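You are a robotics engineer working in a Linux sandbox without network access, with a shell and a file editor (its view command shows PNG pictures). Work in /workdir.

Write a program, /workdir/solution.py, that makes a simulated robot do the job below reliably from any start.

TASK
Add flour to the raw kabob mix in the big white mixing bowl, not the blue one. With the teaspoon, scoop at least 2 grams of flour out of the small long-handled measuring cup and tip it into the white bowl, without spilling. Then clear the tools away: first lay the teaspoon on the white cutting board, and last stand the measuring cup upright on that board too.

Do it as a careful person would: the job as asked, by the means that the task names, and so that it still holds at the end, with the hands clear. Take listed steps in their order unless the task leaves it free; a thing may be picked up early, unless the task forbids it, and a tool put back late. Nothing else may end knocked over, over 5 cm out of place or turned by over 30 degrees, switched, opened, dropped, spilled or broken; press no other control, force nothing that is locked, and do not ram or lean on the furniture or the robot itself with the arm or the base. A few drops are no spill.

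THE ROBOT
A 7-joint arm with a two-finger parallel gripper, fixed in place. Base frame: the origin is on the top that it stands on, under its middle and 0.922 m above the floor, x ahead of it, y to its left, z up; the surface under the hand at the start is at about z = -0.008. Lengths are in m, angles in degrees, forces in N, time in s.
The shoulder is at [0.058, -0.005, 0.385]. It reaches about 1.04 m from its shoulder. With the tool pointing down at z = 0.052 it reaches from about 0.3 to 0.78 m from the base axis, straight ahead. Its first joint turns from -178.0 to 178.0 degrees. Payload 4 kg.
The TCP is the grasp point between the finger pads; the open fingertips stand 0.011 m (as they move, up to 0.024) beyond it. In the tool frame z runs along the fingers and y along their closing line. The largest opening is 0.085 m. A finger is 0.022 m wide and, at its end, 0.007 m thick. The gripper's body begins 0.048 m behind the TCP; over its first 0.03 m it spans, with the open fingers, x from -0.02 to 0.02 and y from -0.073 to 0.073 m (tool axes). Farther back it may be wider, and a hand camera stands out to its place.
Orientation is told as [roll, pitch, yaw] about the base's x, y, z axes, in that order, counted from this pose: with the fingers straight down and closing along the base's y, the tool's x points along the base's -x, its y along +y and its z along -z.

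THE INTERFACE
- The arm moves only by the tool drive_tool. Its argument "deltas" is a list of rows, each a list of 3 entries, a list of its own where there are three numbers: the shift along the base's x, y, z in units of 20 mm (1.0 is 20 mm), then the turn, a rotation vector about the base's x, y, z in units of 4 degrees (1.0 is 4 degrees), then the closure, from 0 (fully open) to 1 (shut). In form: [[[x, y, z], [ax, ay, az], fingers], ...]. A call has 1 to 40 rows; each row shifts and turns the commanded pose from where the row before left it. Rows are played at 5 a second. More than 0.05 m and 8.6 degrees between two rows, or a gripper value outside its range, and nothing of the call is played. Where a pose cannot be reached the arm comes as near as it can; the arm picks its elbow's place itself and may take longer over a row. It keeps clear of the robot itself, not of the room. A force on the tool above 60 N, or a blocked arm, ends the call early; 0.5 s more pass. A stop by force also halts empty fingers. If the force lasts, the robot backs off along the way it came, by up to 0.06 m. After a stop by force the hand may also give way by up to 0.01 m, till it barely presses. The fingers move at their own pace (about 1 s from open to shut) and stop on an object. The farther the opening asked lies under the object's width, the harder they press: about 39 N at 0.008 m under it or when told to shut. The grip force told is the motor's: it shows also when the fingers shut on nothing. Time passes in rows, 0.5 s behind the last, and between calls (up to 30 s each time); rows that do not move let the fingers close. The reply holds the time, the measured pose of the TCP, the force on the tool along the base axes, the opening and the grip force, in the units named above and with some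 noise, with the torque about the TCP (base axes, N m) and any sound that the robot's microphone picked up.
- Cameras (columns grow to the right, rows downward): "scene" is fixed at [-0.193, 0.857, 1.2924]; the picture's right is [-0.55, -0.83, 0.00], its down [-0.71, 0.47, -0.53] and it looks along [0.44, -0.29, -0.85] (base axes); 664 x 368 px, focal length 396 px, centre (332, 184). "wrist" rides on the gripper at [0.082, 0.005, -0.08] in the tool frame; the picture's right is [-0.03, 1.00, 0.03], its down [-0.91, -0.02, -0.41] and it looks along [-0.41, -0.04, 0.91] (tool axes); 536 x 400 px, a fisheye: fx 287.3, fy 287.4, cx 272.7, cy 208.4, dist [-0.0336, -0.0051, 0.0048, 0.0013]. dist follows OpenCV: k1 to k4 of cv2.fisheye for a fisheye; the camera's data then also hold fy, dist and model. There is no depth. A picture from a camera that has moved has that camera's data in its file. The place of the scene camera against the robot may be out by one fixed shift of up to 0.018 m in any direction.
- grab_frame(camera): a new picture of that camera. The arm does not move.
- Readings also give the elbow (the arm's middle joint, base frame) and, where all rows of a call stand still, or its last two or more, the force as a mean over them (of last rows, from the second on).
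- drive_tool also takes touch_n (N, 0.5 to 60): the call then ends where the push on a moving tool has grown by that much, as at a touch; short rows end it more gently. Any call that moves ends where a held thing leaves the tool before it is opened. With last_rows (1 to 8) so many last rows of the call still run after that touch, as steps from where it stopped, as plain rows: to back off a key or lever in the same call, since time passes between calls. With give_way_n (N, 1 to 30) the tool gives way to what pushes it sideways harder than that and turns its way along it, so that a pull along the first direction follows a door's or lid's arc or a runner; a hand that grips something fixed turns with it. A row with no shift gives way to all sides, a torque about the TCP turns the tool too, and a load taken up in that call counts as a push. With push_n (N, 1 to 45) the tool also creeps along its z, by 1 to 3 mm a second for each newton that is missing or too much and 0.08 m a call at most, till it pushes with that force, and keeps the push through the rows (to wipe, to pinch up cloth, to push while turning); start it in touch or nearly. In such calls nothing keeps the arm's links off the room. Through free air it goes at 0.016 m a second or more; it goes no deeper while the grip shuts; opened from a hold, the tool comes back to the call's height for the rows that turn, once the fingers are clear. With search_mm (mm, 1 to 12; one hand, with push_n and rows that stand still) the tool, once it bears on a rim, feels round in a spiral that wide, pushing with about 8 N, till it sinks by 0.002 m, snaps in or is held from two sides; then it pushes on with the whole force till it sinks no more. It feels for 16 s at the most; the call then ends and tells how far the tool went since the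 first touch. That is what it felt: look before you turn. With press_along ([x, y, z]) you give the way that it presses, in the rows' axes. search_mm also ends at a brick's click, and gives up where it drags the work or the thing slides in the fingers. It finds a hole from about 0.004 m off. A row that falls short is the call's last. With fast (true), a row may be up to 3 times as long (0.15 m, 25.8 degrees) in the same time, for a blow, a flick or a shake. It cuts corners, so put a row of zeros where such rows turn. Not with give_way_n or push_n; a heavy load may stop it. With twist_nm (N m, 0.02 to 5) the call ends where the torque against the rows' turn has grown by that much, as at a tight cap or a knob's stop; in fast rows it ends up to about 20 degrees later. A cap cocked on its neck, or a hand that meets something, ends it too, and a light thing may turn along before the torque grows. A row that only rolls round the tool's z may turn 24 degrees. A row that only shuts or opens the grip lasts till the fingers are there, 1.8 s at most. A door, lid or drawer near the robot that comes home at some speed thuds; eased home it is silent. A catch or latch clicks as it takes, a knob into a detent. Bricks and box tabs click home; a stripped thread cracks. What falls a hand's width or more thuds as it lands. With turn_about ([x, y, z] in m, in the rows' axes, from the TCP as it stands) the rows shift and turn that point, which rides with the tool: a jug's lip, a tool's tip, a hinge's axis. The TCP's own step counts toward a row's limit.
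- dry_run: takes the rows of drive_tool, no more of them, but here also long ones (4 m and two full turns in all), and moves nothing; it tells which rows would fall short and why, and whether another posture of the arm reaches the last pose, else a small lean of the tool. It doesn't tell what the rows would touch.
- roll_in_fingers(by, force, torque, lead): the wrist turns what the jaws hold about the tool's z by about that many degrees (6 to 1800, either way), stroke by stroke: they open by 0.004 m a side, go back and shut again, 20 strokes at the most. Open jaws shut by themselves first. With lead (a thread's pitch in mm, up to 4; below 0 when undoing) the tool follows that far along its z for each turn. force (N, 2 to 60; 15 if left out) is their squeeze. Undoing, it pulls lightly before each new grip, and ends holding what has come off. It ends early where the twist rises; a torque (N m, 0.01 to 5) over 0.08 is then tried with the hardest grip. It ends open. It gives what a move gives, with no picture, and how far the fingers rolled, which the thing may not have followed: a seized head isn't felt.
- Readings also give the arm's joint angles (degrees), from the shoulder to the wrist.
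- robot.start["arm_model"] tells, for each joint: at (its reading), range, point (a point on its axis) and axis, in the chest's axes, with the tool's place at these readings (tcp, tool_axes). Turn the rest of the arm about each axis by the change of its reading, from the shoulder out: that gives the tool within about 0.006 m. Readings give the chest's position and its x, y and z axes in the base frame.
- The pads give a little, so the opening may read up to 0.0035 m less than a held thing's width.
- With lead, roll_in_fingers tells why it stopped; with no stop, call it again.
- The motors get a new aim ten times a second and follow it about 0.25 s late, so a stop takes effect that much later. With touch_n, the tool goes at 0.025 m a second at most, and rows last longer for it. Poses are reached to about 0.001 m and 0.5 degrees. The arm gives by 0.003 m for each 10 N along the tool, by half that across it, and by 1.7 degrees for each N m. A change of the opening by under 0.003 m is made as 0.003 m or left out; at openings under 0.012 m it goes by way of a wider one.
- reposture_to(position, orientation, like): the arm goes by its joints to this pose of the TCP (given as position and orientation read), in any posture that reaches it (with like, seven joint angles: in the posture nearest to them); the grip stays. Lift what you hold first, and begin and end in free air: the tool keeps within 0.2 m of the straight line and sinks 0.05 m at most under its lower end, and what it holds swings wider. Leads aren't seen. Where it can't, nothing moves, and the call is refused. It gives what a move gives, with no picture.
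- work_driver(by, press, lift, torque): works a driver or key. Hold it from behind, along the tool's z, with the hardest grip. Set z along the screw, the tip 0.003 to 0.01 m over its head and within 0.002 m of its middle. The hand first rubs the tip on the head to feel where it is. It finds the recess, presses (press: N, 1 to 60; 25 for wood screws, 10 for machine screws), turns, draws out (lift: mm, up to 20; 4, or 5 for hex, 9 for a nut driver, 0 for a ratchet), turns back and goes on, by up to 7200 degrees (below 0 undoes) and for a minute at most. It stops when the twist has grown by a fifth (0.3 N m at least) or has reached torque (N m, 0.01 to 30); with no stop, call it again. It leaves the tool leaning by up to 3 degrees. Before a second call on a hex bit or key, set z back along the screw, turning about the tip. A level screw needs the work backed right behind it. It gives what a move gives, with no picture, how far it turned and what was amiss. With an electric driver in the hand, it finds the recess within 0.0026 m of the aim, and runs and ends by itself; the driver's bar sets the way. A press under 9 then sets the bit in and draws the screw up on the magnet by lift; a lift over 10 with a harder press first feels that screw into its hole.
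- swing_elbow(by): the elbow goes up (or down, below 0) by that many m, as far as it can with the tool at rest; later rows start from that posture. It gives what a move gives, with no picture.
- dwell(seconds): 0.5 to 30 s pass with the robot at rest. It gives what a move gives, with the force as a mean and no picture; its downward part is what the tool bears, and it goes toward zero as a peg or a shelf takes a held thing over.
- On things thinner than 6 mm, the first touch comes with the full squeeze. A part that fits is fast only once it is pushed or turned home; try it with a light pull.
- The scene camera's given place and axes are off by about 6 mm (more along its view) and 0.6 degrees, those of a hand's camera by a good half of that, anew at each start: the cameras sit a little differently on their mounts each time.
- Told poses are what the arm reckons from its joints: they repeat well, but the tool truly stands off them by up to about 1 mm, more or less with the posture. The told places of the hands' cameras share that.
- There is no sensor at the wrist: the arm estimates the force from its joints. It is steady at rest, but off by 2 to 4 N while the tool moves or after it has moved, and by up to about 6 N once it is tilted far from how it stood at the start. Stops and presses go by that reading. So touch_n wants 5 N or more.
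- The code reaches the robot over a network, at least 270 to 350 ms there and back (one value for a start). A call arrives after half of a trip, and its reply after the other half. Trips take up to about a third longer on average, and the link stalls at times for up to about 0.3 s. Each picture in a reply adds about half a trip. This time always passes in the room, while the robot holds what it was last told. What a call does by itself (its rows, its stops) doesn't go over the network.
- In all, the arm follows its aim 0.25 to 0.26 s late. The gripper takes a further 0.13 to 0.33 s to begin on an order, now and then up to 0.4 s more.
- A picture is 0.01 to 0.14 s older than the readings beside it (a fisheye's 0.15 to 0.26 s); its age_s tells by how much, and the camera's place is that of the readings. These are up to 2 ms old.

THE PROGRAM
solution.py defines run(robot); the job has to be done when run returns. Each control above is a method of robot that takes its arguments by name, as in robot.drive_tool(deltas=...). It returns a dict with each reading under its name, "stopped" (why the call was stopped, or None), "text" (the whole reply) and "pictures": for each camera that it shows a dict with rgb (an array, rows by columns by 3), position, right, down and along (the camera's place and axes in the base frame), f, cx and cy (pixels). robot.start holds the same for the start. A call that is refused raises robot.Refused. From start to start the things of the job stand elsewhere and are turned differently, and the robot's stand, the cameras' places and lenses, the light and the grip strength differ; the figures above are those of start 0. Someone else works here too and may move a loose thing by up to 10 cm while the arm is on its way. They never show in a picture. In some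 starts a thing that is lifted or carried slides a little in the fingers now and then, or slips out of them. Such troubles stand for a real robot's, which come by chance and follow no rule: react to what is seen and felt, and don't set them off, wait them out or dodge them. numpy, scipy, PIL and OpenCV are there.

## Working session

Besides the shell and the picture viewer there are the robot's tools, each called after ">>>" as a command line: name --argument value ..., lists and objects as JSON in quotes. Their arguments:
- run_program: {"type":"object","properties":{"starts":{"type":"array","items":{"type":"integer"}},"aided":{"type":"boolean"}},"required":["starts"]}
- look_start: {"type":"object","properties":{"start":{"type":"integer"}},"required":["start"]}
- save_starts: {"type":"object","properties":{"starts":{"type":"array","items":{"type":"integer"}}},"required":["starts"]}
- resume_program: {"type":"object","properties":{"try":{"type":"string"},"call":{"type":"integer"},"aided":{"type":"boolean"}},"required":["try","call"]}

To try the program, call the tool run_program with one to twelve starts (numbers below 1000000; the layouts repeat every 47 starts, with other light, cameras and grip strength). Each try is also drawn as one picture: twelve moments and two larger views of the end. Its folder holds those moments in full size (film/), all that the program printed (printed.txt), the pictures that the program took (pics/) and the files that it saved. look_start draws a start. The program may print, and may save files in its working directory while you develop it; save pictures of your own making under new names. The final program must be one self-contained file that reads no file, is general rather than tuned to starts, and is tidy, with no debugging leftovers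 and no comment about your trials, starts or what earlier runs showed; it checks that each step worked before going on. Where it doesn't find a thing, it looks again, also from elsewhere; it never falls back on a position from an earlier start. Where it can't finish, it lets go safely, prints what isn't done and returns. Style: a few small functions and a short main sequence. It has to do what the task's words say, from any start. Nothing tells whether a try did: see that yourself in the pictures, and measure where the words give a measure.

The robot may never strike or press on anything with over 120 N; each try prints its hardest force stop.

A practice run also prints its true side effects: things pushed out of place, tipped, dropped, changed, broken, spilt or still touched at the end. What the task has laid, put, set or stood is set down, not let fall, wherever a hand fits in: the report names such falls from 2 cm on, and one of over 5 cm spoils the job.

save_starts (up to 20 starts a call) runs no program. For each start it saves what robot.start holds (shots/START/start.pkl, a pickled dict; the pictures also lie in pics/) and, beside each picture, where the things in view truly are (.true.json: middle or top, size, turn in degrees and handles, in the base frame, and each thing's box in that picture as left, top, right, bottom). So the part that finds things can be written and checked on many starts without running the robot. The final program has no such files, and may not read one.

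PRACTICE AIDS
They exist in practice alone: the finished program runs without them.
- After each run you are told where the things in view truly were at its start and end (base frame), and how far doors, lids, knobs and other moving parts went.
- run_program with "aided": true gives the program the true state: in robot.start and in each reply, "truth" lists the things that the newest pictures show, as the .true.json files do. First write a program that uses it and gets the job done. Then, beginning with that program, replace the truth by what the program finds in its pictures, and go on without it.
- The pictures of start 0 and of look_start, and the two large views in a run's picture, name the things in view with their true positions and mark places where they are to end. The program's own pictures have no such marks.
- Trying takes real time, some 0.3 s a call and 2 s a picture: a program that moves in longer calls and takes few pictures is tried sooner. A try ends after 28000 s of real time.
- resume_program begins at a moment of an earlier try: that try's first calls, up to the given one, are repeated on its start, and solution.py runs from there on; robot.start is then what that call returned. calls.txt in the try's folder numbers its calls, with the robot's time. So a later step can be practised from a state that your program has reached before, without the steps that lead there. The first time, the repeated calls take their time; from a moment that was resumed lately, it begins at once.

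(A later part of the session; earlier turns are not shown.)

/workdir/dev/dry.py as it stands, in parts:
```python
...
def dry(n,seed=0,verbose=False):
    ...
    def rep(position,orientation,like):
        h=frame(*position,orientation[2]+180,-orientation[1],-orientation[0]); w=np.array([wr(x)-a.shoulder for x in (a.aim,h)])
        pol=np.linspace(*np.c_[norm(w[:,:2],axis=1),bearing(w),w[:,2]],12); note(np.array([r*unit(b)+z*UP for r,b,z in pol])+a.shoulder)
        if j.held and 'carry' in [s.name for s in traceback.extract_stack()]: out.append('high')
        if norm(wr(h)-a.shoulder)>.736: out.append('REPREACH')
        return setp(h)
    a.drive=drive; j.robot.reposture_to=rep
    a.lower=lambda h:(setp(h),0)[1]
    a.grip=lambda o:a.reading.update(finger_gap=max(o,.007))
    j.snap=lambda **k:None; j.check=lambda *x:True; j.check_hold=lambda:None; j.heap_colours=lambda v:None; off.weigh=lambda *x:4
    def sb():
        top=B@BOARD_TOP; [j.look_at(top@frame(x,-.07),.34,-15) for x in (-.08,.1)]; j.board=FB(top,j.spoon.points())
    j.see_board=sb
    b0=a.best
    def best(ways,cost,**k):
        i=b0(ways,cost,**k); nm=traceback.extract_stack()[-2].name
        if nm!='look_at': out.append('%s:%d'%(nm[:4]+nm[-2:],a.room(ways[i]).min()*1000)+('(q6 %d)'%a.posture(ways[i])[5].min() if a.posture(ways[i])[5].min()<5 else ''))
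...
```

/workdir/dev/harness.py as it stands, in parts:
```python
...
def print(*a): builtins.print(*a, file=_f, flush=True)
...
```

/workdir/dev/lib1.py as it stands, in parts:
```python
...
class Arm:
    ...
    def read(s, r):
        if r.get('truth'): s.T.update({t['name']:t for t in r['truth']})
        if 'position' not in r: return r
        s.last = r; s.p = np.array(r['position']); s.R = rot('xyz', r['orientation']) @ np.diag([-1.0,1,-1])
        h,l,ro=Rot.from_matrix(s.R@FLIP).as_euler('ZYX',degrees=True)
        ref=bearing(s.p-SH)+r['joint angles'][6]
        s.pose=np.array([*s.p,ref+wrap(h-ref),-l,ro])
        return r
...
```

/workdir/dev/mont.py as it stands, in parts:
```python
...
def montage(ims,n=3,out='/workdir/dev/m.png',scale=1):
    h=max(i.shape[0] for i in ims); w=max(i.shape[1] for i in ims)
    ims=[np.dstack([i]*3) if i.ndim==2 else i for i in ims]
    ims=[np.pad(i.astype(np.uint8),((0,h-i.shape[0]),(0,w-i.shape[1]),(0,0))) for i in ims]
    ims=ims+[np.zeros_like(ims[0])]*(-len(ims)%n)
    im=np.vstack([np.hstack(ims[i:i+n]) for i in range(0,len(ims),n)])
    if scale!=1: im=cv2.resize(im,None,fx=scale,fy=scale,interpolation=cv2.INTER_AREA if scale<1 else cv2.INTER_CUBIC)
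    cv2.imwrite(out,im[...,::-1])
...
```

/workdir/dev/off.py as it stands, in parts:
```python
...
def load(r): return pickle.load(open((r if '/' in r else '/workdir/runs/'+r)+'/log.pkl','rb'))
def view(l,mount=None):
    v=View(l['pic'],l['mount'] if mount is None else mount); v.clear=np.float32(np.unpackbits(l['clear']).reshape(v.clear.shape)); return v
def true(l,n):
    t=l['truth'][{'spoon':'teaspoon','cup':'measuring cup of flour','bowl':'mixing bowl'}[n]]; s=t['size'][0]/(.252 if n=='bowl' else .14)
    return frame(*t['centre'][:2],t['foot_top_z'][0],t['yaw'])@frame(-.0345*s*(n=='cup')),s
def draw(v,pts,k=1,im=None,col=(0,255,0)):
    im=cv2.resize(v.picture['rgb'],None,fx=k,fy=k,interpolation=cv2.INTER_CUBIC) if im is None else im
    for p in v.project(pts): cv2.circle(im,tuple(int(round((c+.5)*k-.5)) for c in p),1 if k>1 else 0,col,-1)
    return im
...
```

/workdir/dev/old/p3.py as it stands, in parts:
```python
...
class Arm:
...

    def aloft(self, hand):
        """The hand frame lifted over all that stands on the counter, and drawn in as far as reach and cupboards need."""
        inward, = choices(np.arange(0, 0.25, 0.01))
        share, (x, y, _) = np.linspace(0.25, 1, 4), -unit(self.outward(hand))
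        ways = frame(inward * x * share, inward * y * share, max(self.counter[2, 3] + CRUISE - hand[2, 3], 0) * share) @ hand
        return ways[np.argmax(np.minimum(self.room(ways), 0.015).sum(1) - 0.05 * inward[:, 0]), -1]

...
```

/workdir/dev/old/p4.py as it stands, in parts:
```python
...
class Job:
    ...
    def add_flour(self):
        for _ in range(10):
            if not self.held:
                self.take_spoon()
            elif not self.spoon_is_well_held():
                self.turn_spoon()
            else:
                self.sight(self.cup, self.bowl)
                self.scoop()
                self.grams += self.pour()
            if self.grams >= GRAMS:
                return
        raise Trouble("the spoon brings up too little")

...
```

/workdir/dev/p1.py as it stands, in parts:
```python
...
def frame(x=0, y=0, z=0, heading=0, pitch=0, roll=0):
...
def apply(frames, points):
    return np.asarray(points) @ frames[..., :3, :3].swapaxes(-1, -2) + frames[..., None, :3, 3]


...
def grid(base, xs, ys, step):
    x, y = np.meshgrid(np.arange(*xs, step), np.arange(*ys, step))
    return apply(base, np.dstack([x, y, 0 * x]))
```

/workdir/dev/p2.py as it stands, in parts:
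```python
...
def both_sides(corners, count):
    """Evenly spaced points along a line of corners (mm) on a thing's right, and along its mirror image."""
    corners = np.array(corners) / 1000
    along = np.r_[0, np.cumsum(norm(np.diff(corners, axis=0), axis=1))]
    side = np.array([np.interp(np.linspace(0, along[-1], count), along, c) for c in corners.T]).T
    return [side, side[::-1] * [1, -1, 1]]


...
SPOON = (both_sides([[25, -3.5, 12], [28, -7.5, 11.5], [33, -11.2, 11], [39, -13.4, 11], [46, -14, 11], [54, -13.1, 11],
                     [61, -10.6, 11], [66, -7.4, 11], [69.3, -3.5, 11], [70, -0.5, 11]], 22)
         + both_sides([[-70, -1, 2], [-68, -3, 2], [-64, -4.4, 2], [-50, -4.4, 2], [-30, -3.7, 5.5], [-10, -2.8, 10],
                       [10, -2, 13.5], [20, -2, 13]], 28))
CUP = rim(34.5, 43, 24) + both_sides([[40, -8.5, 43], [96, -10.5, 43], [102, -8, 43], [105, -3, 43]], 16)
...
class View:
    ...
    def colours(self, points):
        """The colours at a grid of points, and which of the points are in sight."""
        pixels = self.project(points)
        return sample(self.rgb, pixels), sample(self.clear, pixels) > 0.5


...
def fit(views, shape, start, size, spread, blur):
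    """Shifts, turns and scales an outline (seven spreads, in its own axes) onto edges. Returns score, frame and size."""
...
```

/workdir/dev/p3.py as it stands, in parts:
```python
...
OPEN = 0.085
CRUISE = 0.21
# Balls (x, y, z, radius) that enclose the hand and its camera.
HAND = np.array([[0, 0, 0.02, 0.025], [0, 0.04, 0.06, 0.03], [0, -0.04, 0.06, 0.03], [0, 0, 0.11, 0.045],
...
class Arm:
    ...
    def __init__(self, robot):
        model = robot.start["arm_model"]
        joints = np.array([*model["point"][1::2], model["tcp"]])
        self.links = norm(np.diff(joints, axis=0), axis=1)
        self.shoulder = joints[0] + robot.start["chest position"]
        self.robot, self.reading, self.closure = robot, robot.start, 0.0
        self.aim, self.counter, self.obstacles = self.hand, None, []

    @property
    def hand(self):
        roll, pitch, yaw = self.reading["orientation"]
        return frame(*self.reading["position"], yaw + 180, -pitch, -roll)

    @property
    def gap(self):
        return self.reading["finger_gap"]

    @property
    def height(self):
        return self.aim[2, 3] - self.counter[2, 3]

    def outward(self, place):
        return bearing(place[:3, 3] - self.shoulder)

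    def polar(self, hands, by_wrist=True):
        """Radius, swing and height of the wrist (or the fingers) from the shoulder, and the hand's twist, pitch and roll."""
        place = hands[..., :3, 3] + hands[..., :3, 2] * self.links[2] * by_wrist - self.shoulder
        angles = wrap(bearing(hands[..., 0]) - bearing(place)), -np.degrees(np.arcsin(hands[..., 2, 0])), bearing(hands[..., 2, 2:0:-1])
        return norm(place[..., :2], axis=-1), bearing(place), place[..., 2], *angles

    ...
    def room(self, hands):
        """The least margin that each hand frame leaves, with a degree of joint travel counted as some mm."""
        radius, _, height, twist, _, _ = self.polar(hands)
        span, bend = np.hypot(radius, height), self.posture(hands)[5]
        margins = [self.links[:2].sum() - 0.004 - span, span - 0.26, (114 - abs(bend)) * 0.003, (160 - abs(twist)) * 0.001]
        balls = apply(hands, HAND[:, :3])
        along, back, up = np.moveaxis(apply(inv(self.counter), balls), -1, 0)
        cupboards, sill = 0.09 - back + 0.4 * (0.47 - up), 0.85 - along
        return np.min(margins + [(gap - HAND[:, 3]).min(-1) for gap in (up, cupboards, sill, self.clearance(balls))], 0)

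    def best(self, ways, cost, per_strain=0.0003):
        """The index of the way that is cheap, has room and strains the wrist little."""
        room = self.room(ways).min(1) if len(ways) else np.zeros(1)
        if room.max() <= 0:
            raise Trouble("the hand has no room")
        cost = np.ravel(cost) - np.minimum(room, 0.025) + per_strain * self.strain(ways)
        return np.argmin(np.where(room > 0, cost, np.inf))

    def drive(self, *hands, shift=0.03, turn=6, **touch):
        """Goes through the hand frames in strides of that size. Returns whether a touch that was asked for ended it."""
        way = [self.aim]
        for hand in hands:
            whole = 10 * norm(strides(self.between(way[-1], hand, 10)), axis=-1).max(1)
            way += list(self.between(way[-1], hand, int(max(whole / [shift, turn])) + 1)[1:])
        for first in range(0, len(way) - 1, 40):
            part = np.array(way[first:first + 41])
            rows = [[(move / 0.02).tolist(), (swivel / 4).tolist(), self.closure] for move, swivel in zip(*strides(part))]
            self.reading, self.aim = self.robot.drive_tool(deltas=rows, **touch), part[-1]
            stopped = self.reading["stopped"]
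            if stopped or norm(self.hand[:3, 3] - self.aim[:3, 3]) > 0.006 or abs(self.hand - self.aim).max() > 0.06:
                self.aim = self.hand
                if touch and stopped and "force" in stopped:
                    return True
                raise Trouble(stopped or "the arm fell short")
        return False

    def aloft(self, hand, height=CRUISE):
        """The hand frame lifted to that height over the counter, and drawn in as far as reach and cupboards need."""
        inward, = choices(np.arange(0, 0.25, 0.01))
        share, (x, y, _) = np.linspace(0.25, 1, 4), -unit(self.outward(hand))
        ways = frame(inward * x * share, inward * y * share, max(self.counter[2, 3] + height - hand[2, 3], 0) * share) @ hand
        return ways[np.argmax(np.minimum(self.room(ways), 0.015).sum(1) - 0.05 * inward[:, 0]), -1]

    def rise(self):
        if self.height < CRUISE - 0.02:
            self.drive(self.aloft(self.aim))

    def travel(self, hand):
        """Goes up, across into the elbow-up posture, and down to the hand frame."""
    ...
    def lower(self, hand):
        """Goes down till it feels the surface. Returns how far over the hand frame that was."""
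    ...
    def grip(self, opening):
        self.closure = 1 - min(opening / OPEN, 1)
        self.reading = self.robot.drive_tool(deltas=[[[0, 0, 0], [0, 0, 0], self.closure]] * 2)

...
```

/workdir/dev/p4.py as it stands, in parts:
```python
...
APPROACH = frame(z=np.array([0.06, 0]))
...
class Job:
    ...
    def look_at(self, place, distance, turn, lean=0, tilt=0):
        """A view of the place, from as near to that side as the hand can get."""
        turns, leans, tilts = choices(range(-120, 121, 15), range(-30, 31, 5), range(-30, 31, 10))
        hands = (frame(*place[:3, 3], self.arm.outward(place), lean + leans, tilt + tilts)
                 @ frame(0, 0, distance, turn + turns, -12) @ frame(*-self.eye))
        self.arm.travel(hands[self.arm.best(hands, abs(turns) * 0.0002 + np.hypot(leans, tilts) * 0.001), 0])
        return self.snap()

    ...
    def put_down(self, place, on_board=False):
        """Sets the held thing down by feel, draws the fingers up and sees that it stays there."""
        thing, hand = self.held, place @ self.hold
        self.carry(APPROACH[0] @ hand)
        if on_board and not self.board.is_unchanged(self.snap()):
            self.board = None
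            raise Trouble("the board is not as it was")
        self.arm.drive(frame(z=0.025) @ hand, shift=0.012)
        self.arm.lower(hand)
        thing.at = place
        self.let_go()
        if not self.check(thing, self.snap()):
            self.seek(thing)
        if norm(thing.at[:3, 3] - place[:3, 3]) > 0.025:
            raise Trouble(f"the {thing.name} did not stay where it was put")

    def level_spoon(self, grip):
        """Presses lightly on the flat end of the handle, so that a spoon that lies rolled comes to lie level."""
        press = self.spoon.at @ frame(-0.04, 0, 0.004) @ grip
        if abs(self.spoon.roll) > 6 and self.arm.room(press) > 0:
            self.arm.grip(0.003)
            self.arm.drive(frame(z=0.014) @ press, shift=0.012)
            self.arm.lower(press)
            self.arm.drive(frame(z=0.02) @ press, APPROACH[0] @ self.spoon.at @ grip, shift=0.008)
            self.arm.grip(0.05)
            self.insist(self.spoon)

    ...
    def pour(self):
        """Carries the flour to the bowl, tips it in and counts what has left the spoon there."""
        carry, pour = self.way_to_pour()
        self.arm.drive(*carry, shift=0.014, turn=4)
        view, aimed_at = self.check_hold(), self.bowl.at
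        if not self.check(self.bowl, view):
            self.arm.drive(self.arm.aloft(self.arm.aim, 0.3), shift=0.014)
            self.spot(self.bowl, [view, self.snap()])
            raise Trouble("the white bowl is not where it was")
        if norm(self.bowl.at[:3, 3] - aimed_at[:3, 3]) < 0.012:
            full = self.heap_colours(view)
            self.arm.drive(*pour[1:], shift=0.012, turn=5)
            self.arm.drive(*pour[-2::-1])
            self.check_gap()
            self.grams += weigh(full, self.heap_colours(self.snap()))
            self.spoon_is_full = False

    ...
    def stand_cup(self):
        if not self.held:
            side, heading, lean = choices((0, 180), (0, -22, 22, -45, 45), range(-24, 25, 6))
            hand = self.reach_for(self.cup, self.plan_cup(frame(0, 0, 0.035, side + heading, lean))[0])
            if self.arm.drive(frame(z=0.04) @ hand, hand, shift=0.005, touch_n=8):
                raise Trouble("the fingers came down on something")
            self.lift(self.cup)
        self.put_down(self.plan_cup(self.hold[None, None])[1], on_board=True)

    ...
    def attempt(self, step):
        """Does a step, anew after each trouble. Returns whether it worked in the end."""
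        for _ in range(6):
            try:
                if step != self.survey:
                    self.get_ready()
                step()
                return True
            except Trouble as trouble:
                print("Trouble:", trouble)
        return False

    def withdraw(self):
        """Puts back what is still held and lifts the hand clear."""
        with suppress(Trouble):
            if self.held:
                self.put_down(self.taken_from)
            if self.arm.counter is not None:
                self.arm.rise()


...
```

```bash
cd /workdir && cat > solution.py <<'E'
import numpy as np
def run(robot):
    def show(tag,r,pic=True):
        t=pic and [t for t in robot.grab_frame(camera='wrist')['truth'] if t['name']=='teaspoon']
        print(tag,r['time_s'],r['finger_gap'],r['gripper_force'],r['stopped'] and r['stopped'][:50],t and ((np.array(t[0]['centre'])-r['position'])*1000).round(1).tolist(),t and t[0]['tilt'])
        return r['stopped']
    z=[0,0,0]
    show('shut',robot.drive_tool(deltas=[[z,z,1]]*2),False)
    for i in range(6):
        if show('up',robot.drive_tool(deltas=[[[0,0,.375],z,1]]*8)): return
        if show('down',robot.drive_tool(deltas=[[[0,0,-.375],z,1]]*8),False): return
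E
```

```text
(no output)
```

>>> resume_program --try "014_start1" --call 73 --aided true

```text
start 1: the program ran to its end; ended at 204 s after 19 calls; force stops 0; side effects: teaspoon is still touched; picture: runs/017_start1/film.png
truly, at the start (base frame, m): teaspoon middle [0.555, 0.627, -0.003], turned -120.0 degrees; measuring cup of flour middle [0.455, 0.412, 0.012], turned 149.0 degrees; mixing bowl middle [0.739, 0.234, 0.047], turned -169.0 degrees; cutting board middle [0.288, 0.869, -0.004], turned -39.0 degrees; pastry brush middle [0.508, 0.053, -0.004], turned 153.0 degrees; raw kabob mix middle [0.739, 0.234, 0.016]
truly, at the end (base frame, m): teaspoon middle [0.543, 0.428, -0.003], turned -48.0 degrees; measuring cup of flour middle [0.455, 0.412, 0.012], turned 149.0 degrees; mixing bowl middle [0.739, 0.234, 0.047], turned -169.0 degrees; cutting board middle [0.288, 0.869, -0.004], turned -39.0 degrees; bamboo skewer middle [0.394, 0.705, 0.004], turned 50.0 degrees; bamboo skewer middle [0.391, 0.711, 0.004], turned 50.0 degrees; bamboo skewer middle [0.382, 0.711, 0.004], turned 51.0 degrees; raw kabob mix middle [0.739, 0.234, 0.016]; bamboo skewer middle [0.379, 0.717, 0.004], turned 52.0 degrees; bamboo skewer middle [0.376, 0.724, 0.004], turned 53.0 degrees; piece of red onion middle [0.472, 0.812, 0.009], turned 61.0 degrees; tomato wedge middle [0.388, 0.798, 0.015], turned 121.0 degrees; pastry brush middle [0.508, 0.053, -0.004], turned 153.0 degrees; piece of green pepper middle [0.335, 0.786, 0.014], turned -100.0 degrees; piece of green pepper middle [0.368, 0.81, 0.013], turned -103.0 degrees; tomato wedge middle [0.429, 0.838, 0.015], turned -71.0 degrees
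shut 172.3 0.0072 96.3 None False False
up 174.7 0.0072 96.6 None [17.0, -19.2, -20.5] 1
down 177.6 0.0072 96.0 None False False
up 180.0 0.0072 96.2 None [17.1, -19.4, -21.3] 1
down 182.9 0.0072 95.9 None False False
up 185.3 0.0072 96.0 None [17.4, -18.4, -20.0] 1
down 188.3 0.0072 96.2 None False False
up 190.7 0.0072 96.3 None [17.1, -19.2, -21.1] 1
down 193.5 0.0072 96.3 None False False
up 196.0 0.0072 95.7 None [16.8, -19.4, -20.6] 1
down 198.9 0.0072 96.4 None False False
up 201.3 0.0072 96.6 None [16.9, -19.4, -20.0] 1
down 204.2 0.0072 96.7 None False False
```

```bash
cd /workdir/dev; cat > t9.py <<'E'
from off import *
acc={};n=0
prof=lambda x:np.interp(x,[-.07,-.05,-.03,-.01,.01,.02,.03],[.002,.002,.0055,.01,.0135,.013,.011])
for r in sorted(glob.glob('../runs/01[034]*')):
    L=load(r)
    for i,l in enumerate(L):
        if 'insist' in l['stack'] and 'take_spoon' in l['stack'] and l['truth']['teaspoon']['tilt']<3:
            F,s=true(l,'spoon'); v=view(l)
            if norm((inv(F)@l['est']['teaspoon'][0])[:2,3])>.01 or (inv(F)@l['hand'])[0,0]<0: continue
            sc,a,_=fit([v],SPOON,F,s,[0,.002,0,1,0,0,0],1.)
            P=grid(np.eye(4),(-.08,.08),(-.02,.02),.0001); P[...,2]=prof(P[...,0])
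            rgb,seen=v.colours(apply(a,P*s)); sh=cv2.GaussianBlur(np.log(rgb+15),(0,0),3)
            g=np.sqrt((cv2.Scharr(sh,-1,1,0)**2+cv2.Scharr(sh,-1,0,1)**2).sum(-1)); g=g/(g+.6)
            acc.setdefault('lift' in l['stack'],[]).append((g+g[::-1])/2)
ims=[]
for k in acc:
    m=np.mean(acc[k],0); im=np.dstack([np.uint8(255*(m-m.min())/np.ptp(m))]*3); print(k,len(acc[k]))
    for p in np.r_[SPOON[0],SPOON[2]]: cv2.circle(im,(int(p[0]*1e4+800),int(p[1]*1e4+200)),2,(255,0,0),-1)
    for x in range(0,1600,100): im[-10:,x]=(0,255,0)
    ims.append(im)
montage(ims,1)
E
python3 t9.py
```

```text
False 16
True 13
```

View /workdir/dev/m.png

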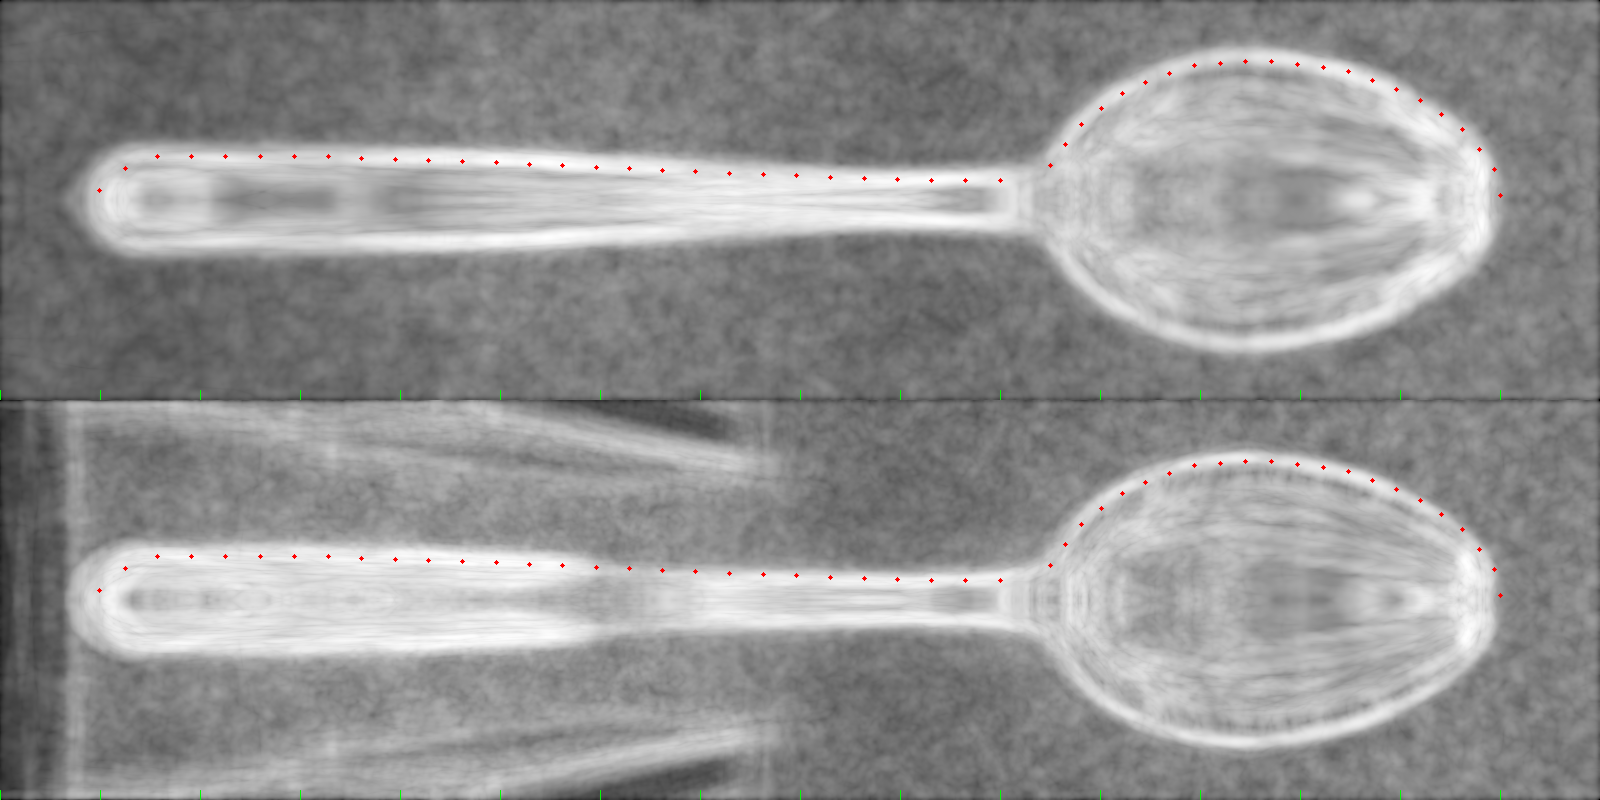

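```bash
cd /workdir/dev && python3 - <<'E'
import re
s=open('p2.py').read()
a=s.index('SPOON = '); b=s.index('CUP = ')
s=s[:a]+'''SPOON = (both_sides([[23.8, -3.5, 12], [27, -7.5, 11.5], [32, -11.4, 11], [38, -13.7, 11], [45, -14.4, 11], [53, -13.4, 11],
                     [60, -10.8, 11], [65, -7.6, 11], [68.3, -3.8, 11], [69, -0.5, 11]], 22)
         + both_sides([[-70, -1, 2], [-68.5, -3, 2], [-65, -4.4, 2], [-50, -4.5, 2], [-30, -3.9, 5.5], [-10, -2.9, 10],
                       [10, -2.2, 13.5], [20, -2.3, 13]], 28))
'''+s[b:]
open('p2.py','w').write(s)
s=open('p3.py').read()
s=s.replace("CRUISE = 0.21\n","")
s=s.replace("self.robot, self.reading, self.closure = robot, robot.start, 0.0","self.robot, self.reading, self.opening = robot, robot.start, OPEN")
s=s.replace("(swivel / 4).tolist(), self.closure]","(swivel / 4).tolist(), 1 - self.opening / OPEN]")
s=s.replace('''        self.closure = 1 - min(opening / OPEN, 1)
        self.reading = self.robot.drive_tool(deltas=[[[0, 0, 0], [0, 0, 0], self.closure]] * 2)''','''        self.opening = min(opening, OPEN)
        self.reading = self.robot.drive_tool(deltas=[[[0, 0, 0], [0, 0, 0], 1 - self.opening / OPEN]] * 2)''')
s=s.replace('''    def outward(''','''    @property
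    def cruise(self):
        """The height at which the hand, and the load in it when it is shut, pass over all that stands on the counter."""
        return 0.21 if self.opening else 0.27

    def outward(''')
s=s.replace("def aloft(self, hand, height=CRUISE):","def aloft(self, hand):").replace("lifted to that height over the counter, and","lifted to the cruising height, and").replace("self.counter[2, 3] + height - hand[2, 3]","self.counter[2, 3] + self.cruise - hand[2, 3]").replace("CRUISE - 0.02","self.cruise - 0.02")
s=s.replace('''        radius, _, height, twist, _, _ = self.polar(hands)''','''        radius, swing, height, twist, _, _ = self.polar(hands)''')
s=s.replace('''span - 0.26, (114 - abs(bend)) * 0.003, (160 - abs(twist)) * 0.001]''','''span - 0.26,
                   (91 - abs(swing)) * 0.003, (114 - abs(bend)) * 0.003, (160 - abs(twist)) * 0.001]''')
open('p3.py','w').write(s)
s=open('p4.py').read()
s=s.replace('''            self.arm.drive(frame(z=0.02) @ press, APPROACH[0] @ self.spoon.at @ grip, shift=0.008)
            self.arm.grip(0.05)
''','''            self.arm.opening = 0.05
            self.arm.drive(frame(z=0.03) @ press, APPROACH[0] @ self.spoon.at @ grip, shift=0.016)
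''')
s=s.replace("self.arm.aloft(self.arm.aim, 0.3)","self.arm.aloft(self.arm.aim)")
s=s.replace('''        self.arm.travel(hands[self.arm.best(hands, abs(turns) * 0.0002 + np.hypot(leans, tilts) * 0.001), 0])
''','''        with suppress(Trouble):
            self.arm.travel(hands[self.arm.best(hands, abs(turns) * 0.0002 + np.hypot(leans, tilts) * 0.001), 0])
''')
s=s.replace("frame(0, 0, 0.035, side + heading, lean)","frame(0, 0, 0.028, side + heading, lean)")
s=s.replace('''        self.arm.drive(frame(z=0.025) @ hand, shift=0.012)
        self.arm.lower(hand)
''','''        self.arm.lower(hand)
''')
s=s.replace("for _ in range(6):\n            try","for _ in range(10):\n            try")
open('p4.py','w').write(s)
s=open('dry.py').read()
s=s.replace("a.grip=lambda o:a.reading.update(finger_gap=max(o,.007))","a.grip=lambda o:(a.reading.update(finger_gap=max(o,.007)),setattr(a,'opening',o))"); open('dry.py','w').write(s)
E
export OMP_NUM_THREADS=1; python3 dry.py 'range(36)' '[0,1]' > d0.txt 2>&1; grep -c high d0.txt; grep -E 'Error|FAIL|REACH|^27|op:[0-9]+\(|ur:[0-9]+\(|cupb (-|0.0[012])' d0.txt; grep -o 'planup:[0-9]* ' d0.txt | sort | uniq -c | tr '\n' ' '
cat > t9.py <<'E'
from off import *
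L=load('014_start13'); ims=[]
for i in (24,30):
    l=L[i]; v=view(l); at,s=l['est']['measuring cup']; im=draw(v,apply(at,np.concatenate(CUP)*s),2); im[cv2.resize(v.clear,None,fx=2,fy=2)<.5]//=2; ims.append(im[:500,250:850])
montage(ims,2)
E
python3 t9.py; grep -h "check measuring" ../runs/01[034]*/dbg.txt | awk '{print $5}' | sort | tr '\n' ' ' | cut -c1-200
```

```text
5
27 0 cupb 0.056 takeon:19 turnon:17 high takeon:17 scooop:3(q6 -7) FAIL way_to_pour the hand has no room
27 1 cupb 0.056 takeon:19 turnon:17 takeon:17 scooop:3(q6 -7) FAIL way_to_pour the hand has no room
     10 planup:10        6 planup:5       10 planup:7       44 planup:9  [0.05] [0.06] [0.09] [0.11] [0.15] [0.17] [0.18] [0.18] [0.18] [0.19] [0.21] [0.23] [0.26] [0.34] [0.34] [0.35] [0.35] [0.41] [0.41] [0.41] [0.42] [0.42] [0.43] [0.44] [0.44] [0.46] [0.47] [0.48] [0.4
```

View /workdir/dev/m.png

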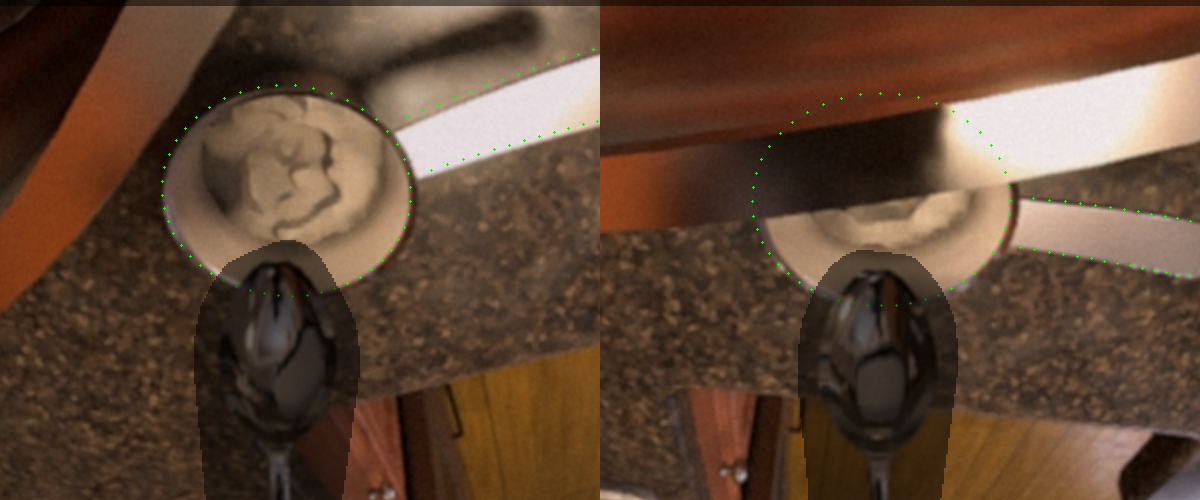

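```bash
cd /workdir && cat dev/mk.sh && cat dev/p1.py dev/p2.py
```

```text
#!/bin/bash
# mk.sh final | dev | override [extra.py]
cd /workdir/dev
cat p1.py p2.py p3.py p4.py > ../solution.py
if [ "$1" != final ]; then cat harness.py >> ../solution.py; echo "OVERRIDE = $([ $1 = override ] && echo True || echo False)" >> ../solution.py; [ -n "$2" ] && cat $2 >> ../solution.py; fi
python3 -c "exec(open('/workdir/solution.py').read())" && wc -l ../solution.py
"""Spoons flour from the measuring cup into the white bowl, then puts the teaspoon and the cup on the cutting board.

Frames are 4 x 4 arrays, or whole arrays of them where many ways are weighed at once. Lengths are in m, angles in degrees.
The hand's x points to its camera and its z to the wrist. The spoon's x points to its tip, the cup's along its handle.
The board's x points to the work space beside it and its y away from the robot.
"""
from contextlib import suppress
from itertools import product

import cv2
import numpy as np
from numpy.linalg import inv, norm
from scipy import ndimage
from scipy.optimize import least_squares
from scipy.spatial.transform import Rotation


class Trouble(Exception):
    """A step did not work."""


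# ---------------------------------------------------------------- geometry

UP = np.array([0.0, 0.0, 1.0])


def wrap(angle):
    return (angle + 180) % 360 - 180


def unit(angle):
    return np.array([np.cos(np.radians(angle)), np.sin(np.radians(angle)), 0.0])


def bearing(vectors):
    return np.degrees(np.arctan2(vectors[..., 1], vectors[..., 0]))


def frame(x=0, y=0, z=0, heading=0, pitch=0, roll=0):
    numbers = np.stack(np.broadcast_arrays(x, y, z, heading, pitch, roll), -1)
    rows = numbers.reshape(-1, 6)
    frames = np.tile(np.eye(4), (len(rows), 1, 1))
    frames[:, :3, :3] = Rotation.from_euler("ZYX", rows[:, 3:], degrees=True).as_matrix()
    frames[:, :3, 3] = rows[:, :3]
    return frames.reshape(*numbers.shape[:-1], 4, 4)


def apply(frames, points):
    return np.asarray(points) @ frames[..., :3, :3].swapaxes(-1, -2) + frames[..., None, :3, 3]


def choices(*ranges):
    """Every combination of the values, as one column for each range."""
    return np.array(list(product(*ranges)), float).T[..., None]


def grid(base, xs, ys, step):
    x, y = np.meshgrid(np.arange(*xs, step), np.arange(*ys, step))
    return apply(base, np.dstack([x, y, 0 * x]))


# ---------------------------------------------------------------- sight

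def both_sides(corners, count):
    """Evenly spaced points along a line of corners (mm) on a thing's right, and along its mirror image."""
    corners = np.array(corners) / 1000
    along = np.r_[0, np.cumsum(norm(np.diff(corners, axis=0), axis=1))]
    side = np.array([np.interp(np.linspace(0, along[-1], count), along, c) for c in corners.T]).T
    return [side, side[::-1] * [1, -1, 1]]


def rim(radius, height, count):
    return both_sides([radius * unit(angle) + height * UP for angle in range(-176, 0, 4)], count)


SPOON = (both_sides([[23.8, -3.5, 12], [27, -7.5, 11.5], [32, -11.4, 11], [38, -13.7, 11], [45, -14.4, 11], [53, -13.4, 11],
                     [60, -10.8, 11], [65, -7.6, 11], [68.3, -3.8, 11], [69, -0.5, 11]], 22)
         + both_sides([[-70, -1, 2], [-68.5, -3, 2], [-65, -4.4, 2], [-50, -4.5, 2], [-30, -3.9, 5.5], [-10, -2.9, 10],
                       [10, -2.2, 13.5], [20, -2.3, 13]], 28))
CUP = rim(34.5, 43, 24) + both_sides([[40, -8.5, 43], [96, -10.5, 43], [102, -8, 43], [105, -3, 43]], 16)
BOWL = rim(124, 114, 40)


class View:
    """One picture, with its camera's place and the part of it that the hand and its load leave clear."""

    def __init__(self, picture, mount=np.eye(4), hidden=()):
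        self.picture, self.rgb, self.edge_maps = picture, np.float32(picture["rgb"]), {}
        self.told = frame(*picture["position"])
        self.told[:3, :3] = np.array([picture[axis] for axis in ("right", "down", "along")]).T
        self.camera = self.told @ mount
        height, width, _ = self.rgb.shape
        self.clear = np.pad(np.ones((height - 6, width - 6), np.float32), 3)
        if picture.get("model") == "fisheye":
            self.clear *= cv2.circle(0 * self.clear, (width // 2, height // 2), width // 2, 1, -1)
        for corners in hidden:
            cv2.fillConvexPoly(self.clear, cv2.convexHull(np.int32(self.project(corners))), 0)

    def project(self, points):
        local, lens = apply(inv(self.camera), points), self.picture
        off = np.hypot(local[..., :1], local[..., 1:2]) + 1e-9
        angle = np.minimum(np.arctan2(off, local[..., 2:]), 1.5)
        bent = angle * np.polyval([*lens["dist"][::-1], 1], angle ** 2) if lens.get("model") == "fisheye" else np.tan(angle)
        return np.float32(local[..., :2] / off * bent * [lens["f"], lens.get("fy", lens["f"])] + [lens["cx"], lens["cy"]])

    def edges(self, blur):
        """Edge directions as vectors at twice their angle, so that light on dark counts like dark on light."""
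        if blur not in self.edge_maps:
            shade = cv2.GaussianBlur(np.log(self.rgb + 15), (0, 0), blur)
            edges = ((cv2.Scharr(shade, -1, 1, 0) + 1j * cv2.Scharr(shade, -1, 0, 1)) ** 2).sum(-1)
            edges /= abs(edges) + 2 * np.median(abs(edges)) + 1e-9
            edges = np.dstack([edges.real, edges.imag])
            self.edge_maps[blur] = cv2.GaussianBlur(edges, (0, 0), blur) - cv2.GaussianBlur(edges, (0, 0), 12 * blur)
        return self.edge_maps[blur]

    def colours(self, points):
        """The colours at a grid of points, and which of the points are in sight."""
        pixels = self.project(points)
        return sample(self.rgb, pixels), sample(self.clear, pixels) > 0.5


def sample(image, pixels):
    return cv2.remap(image, pixels, None, cv2.INTER_LINEAR)


def support(views, points, directions, blur):
    """How well the views show edges through the points along the directions, and which points any of them sees."""
    total = count = 0
    for view in views:
        pixels = view.project(points)
        way = (view.project(points + 0.002 * directions) - pixels) @ [1, 1j]
        seen = sample(view.clear, pixels)
        total = total - seen * (sample(view.edges(blur), pixels) @ [1, 1j] * np.exp(-2j * np.angle(way))).real
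        count = count + seen
    return total / np.maximum(count, min(len(views), 2.5)), count > 0


def verdict(parts):
    """One score from those of an outline's parts: the weakest counts as much as all together."""
    return (np.min(parts, 0) + np.mean(parts, 0)) / 2


def search(views, shape, zone, headings, blur):
    """The likeliest frames of an outline in a level zone (frame, x range, y range)."""
    (base, *ranges), points, step, layer = zone, np.concatenate(shape), 0.002 * blur, 0.004
    heights = points[0, 2] + np.round((points[:, 2] - points[0, 2]) / layer) * layer
    slopes = np.concatenate([bearing(np.gradient(part, axis=0)) for part in shape])
    pad = int(norm(points[:, :2], axis=1).max() / step) + 2
    wide = grid(base, *np.add(ranges, [-pad * step, pad * step]), step)
    fields = {z: [np.float32(support(views, wide + z * UP, base[:3, :3] @ unit(angle), blur)[0]) for angle in (0, 45)]
              for z in set(heights)}
    places, scores = wide[pad:-pad, pad:-pad], []
    rows, columns, _ = places.shape
    for heading in headings:
        cells = np.round(apply(frame(heading=heading), points) / step).astype(int) + pad
        votes = (sum(float(share) * field[j:j + rows, i:i + columns] for share, field in zip(unit(2 * (slope + heading)), fields[z]))
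                 for (i, j, _), z, slope in zip(cells, heights, slopes))
        scores.append(verdict([sum(next(votes) for _ in part) / len(part) for part in shape]))
    best, turn = np.max(scores, 0), bearing(base[:, 0]) + np.array(headings)[np.argmax(scores, 0)]
    peaks = map(tuple, np.argwhere(best == ndimage.maximum_filter(best, int(0.02 / step))))
    return [frame(*places[peak], turn[peak]) for peak in sorted(peaks, key=lambda peak: -best[peak])[:4]]


def fit(views, shape, start, size, spread, blur):
    """Shifts, turns and scales an outline (seven spreads, in its own axes) onto edges. Returns score, frame and size."""
    random, free = np.random.default_rng(0), np.sign(spread)
    trials = random.normal(size=(1500, 7))
    for step in 0.4 * 0.75 ** np.arange(10):
        *numbers, growth = (trials * spread).T
        frames, sizes, parts = start @ frame(*numbers), size + growth, []
        for part in shape:
            ahead = np.gradient(part, axis=0)
            ahead = apply(frames, ahead / norm(ahead, axis=1, keepdims=True)) - frames[:, None, :3, 3]
            votes, seen = support(views, apply(frames, part * sizes[:, None, None]), ahead, blur)
            parts.append(votes.sum(1) / np.maximum(seen.sum(1), 0.4 * len(part)))
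        scores = verdict(parts)
        elite = np.argsort(0.004 * trials ** 2 @ free - scores)[:20]
        first, second, third = trials[random.choice(elite, (3, 300))]
        trials = np.r_[trials[elite], first + 0.4 * (second - third) + step * random.normal(size=first.shape)]
    return scores[elite[0]], frames[elite[0]], sizes[elite[0]]


def is_blue(views, points):
    red, _, blue = sum(rgb[seen].sum(0) for rgb, seen in (view.colours(points[None]) for view in views))
    return blue > 1.25 * red


def find_board(views, zone):
    """The frame of the pale rectangle that carries green and red vegetables, or None."""
    step = 0.006
    points = grid(*zone, step)
    colours, seen = map(np.array, zip(*(view.colours(points) for view in views)))
    rgb = np.float32((colours * seen[..., None]).sum(0) / np.maximum(seen.sum(0), 1)[..., None])
    red, green, blue = np.moveaxis(rgb + 10, -1, 0)
    greens = np.float32((green > 1.1 * red) & (green > 1.8 * blue))
    reds = np.float32((red > 2.6 * green) & (red > 130))
    pale = np.maximum(np.clip((rgb.min(-1) - 50) / 50, 0, 1), np.maximum(greens, reds))
    food = np.minimum(cv2.blur(greens, (41, 41)) / 0.05, 1) * np.minimum(cv2.blur(reds, (61, 61)) / 0.005, 1)
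    best, board = 0.15, None
    for heading in range(0, 180, 2):
        local = abs(grid(frame(heading=-heading), (-0.3, 0.301), (-0.3, 0.301), step))
        beyond = (local[..., :2] - [0.206, 0.165]).max(-1)
        inner, outer = (beyond < 0) & (beyond > -0.05), (beyond > 0) & (beyond < 0.04)
        score = cv2.filter2D(pale, -1, inner / inner.sum() - outer / outer.sum()) * food
        if score.max() > best:
            best, board = score.max(), frame(*points.reshape(-1, 3)[score.argmax()], bearing(zone[0][:, 0]) + heading)
    if board is not None and inv(board)[1, 3] > 0:
        board = board @ frame(heading=180)
    return board


def calibrate(views, points):
    """How the hand's camera sits on its mount, and the counter's height, from the counter's grain at a grid of points."""
    sift, found, pairs = cv2.SIFT_create(2500, contrastThreshold=0.01), [], []
    for view in views:
        rgb, seen = view.colours(points)
        keys, marks = sift.detectAndCompute(np.uint8(rgb.mean(-1)), np.uint8(seen))
        if len(keys) < 20:
            continue
        places = points[0, 0] + np.array([key.pt for key in keys]) @ (points[[0, 1], [1, 0]] - points[0, 0])
        for other, other_places, other_marks in found:
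            matches = cv2.BFMatcher(crossCheck=True).match(marks, other_marks)
            both = np.array([(places[match.queryIdx], other_places[match.trainIdx]) for match in matches])
            both = both[norm(both[:, 0] - both[:, 1], axis=1) < 0.025]
            pairs.append([(v, apply(inv(v.told), both[:, i])) for i, v in enumerate((view, other))])
        found.append((view, places, marks))
    if sum(len(pair[0][1]) for pair in pairs) < 50:
        raise Trouble("too little of the counter is seen")

    def land(view, rays, guess):
        camera = view.told @ frame(*guess[:3] / 1000, *guess[3:6] / 10)
        rays = rays @ camera[:3, :3].T
        return 1000 * (camera[:2, 3] + rays[:, :2] * (guess[6] / 1000 - camera[2, 3]) / rays[:, 2:])

    def misfit(guess):
        return np.concatenate([(land(*a, guess) - land(*b, guess)).ravel() for a, b in pairs] + [guess[:6] / 100] * 2000)

    guess = np.zeros(7)
    for tolerance in (4, 0.5):
        guess = least_squares(misfit, guess, loss="cauchy", f_scale=tolerance).x
    return frame(*guess[:3] / 1000, *guess[3:6] / 10), guess[6] / 1000


def plain(view, points):
    """Which points of a 2 mm grid the view shows, and which of them look pale and smooth."""
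    rgb, seen = view.colours(points)
    seen = ndimage.binary_erosion(seen, iterations=3, border_value=1)
    shade = cv2.GaussianBlur(np.log(rgb + 15), (0, 0), 0.8)
    rough = cv2.morphologyEx(shade, cv2.MORPH_GRADIENT, np.ones((3, 3))).max(-1)
    return seen, seen & (rough < 0.2) & (shade[..., 2] > np.percentile(shade[..., 2], 90) - 0.9)


class Board:
    """The bare part of the cutting board's top, as the views show it."""
    STEP, HALF = 0.002, np.array([0.26, 0.2])

    def __init__(self, top, views):
        self.top, self.points = top, grid(top, *zip(-self.HALF, self.HALF), self.STEP)
        seen, smooth = map(np.array, zip(*(plain(view, self.points) for view in views)))
        patches, count = ndimage.label(ndimage.binary_opening(seen.any(0) & (smooth == seen).all(0), iterations=5))
        if not count:
            raise Trouble("no bare board is to be seen")
        self.bare = patches == np.bincount(patches[patches > 0]).argmax()
        self.open = self.bare.copy()
        self.open[:np.argmax(self.bare.sum(1) > 0.1 / self.STEP) + 8] = True

    def depth(self, area, points):
        """How far the points lie inside an area: the bare one, or the open one, which goes on past the front edge."""
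        inside = (ndimage.distance_transform_edt(area) - ndimage.distance_transform_edt(~area)) * self.STEP
        cells = (apply(inv(self.top), points)[..., :2] + self.HALF) / self.STEP
        return ndimage.map_coordinates(inside.T, np.moveaxis(cells, -1, 0), order=1, mode="nearest")

    def is_unchanged(self, view):
        seen, smooth = plain(view, self.points)
        return (smooth & self.bare).sum() >= 0.7 * (seen & self.bare).sum()


def weigh(full, empty):
    """Grams of flour in the pale heap that one picture of the spoon's bowl (0.5 mm a pixel) shows and the other does not."""
    red, green, blue = np.moveaxis(full + 5, -1, 0)
    pale = (green > 0.65 * red) & (blue > 0.45 * red)
    white = np.percentile(green * pale, 93)
    changed = cv2.GaussianBlur(abs(full - empty).mean(-1), (0, 0), 4) > 0.12 * white
    area = ndimage.binary_opening(pale & changed & (green > 0.7 * white), iterations=4).sum() / 4
    return 3.4 * (area / 640) ** 1.5
```

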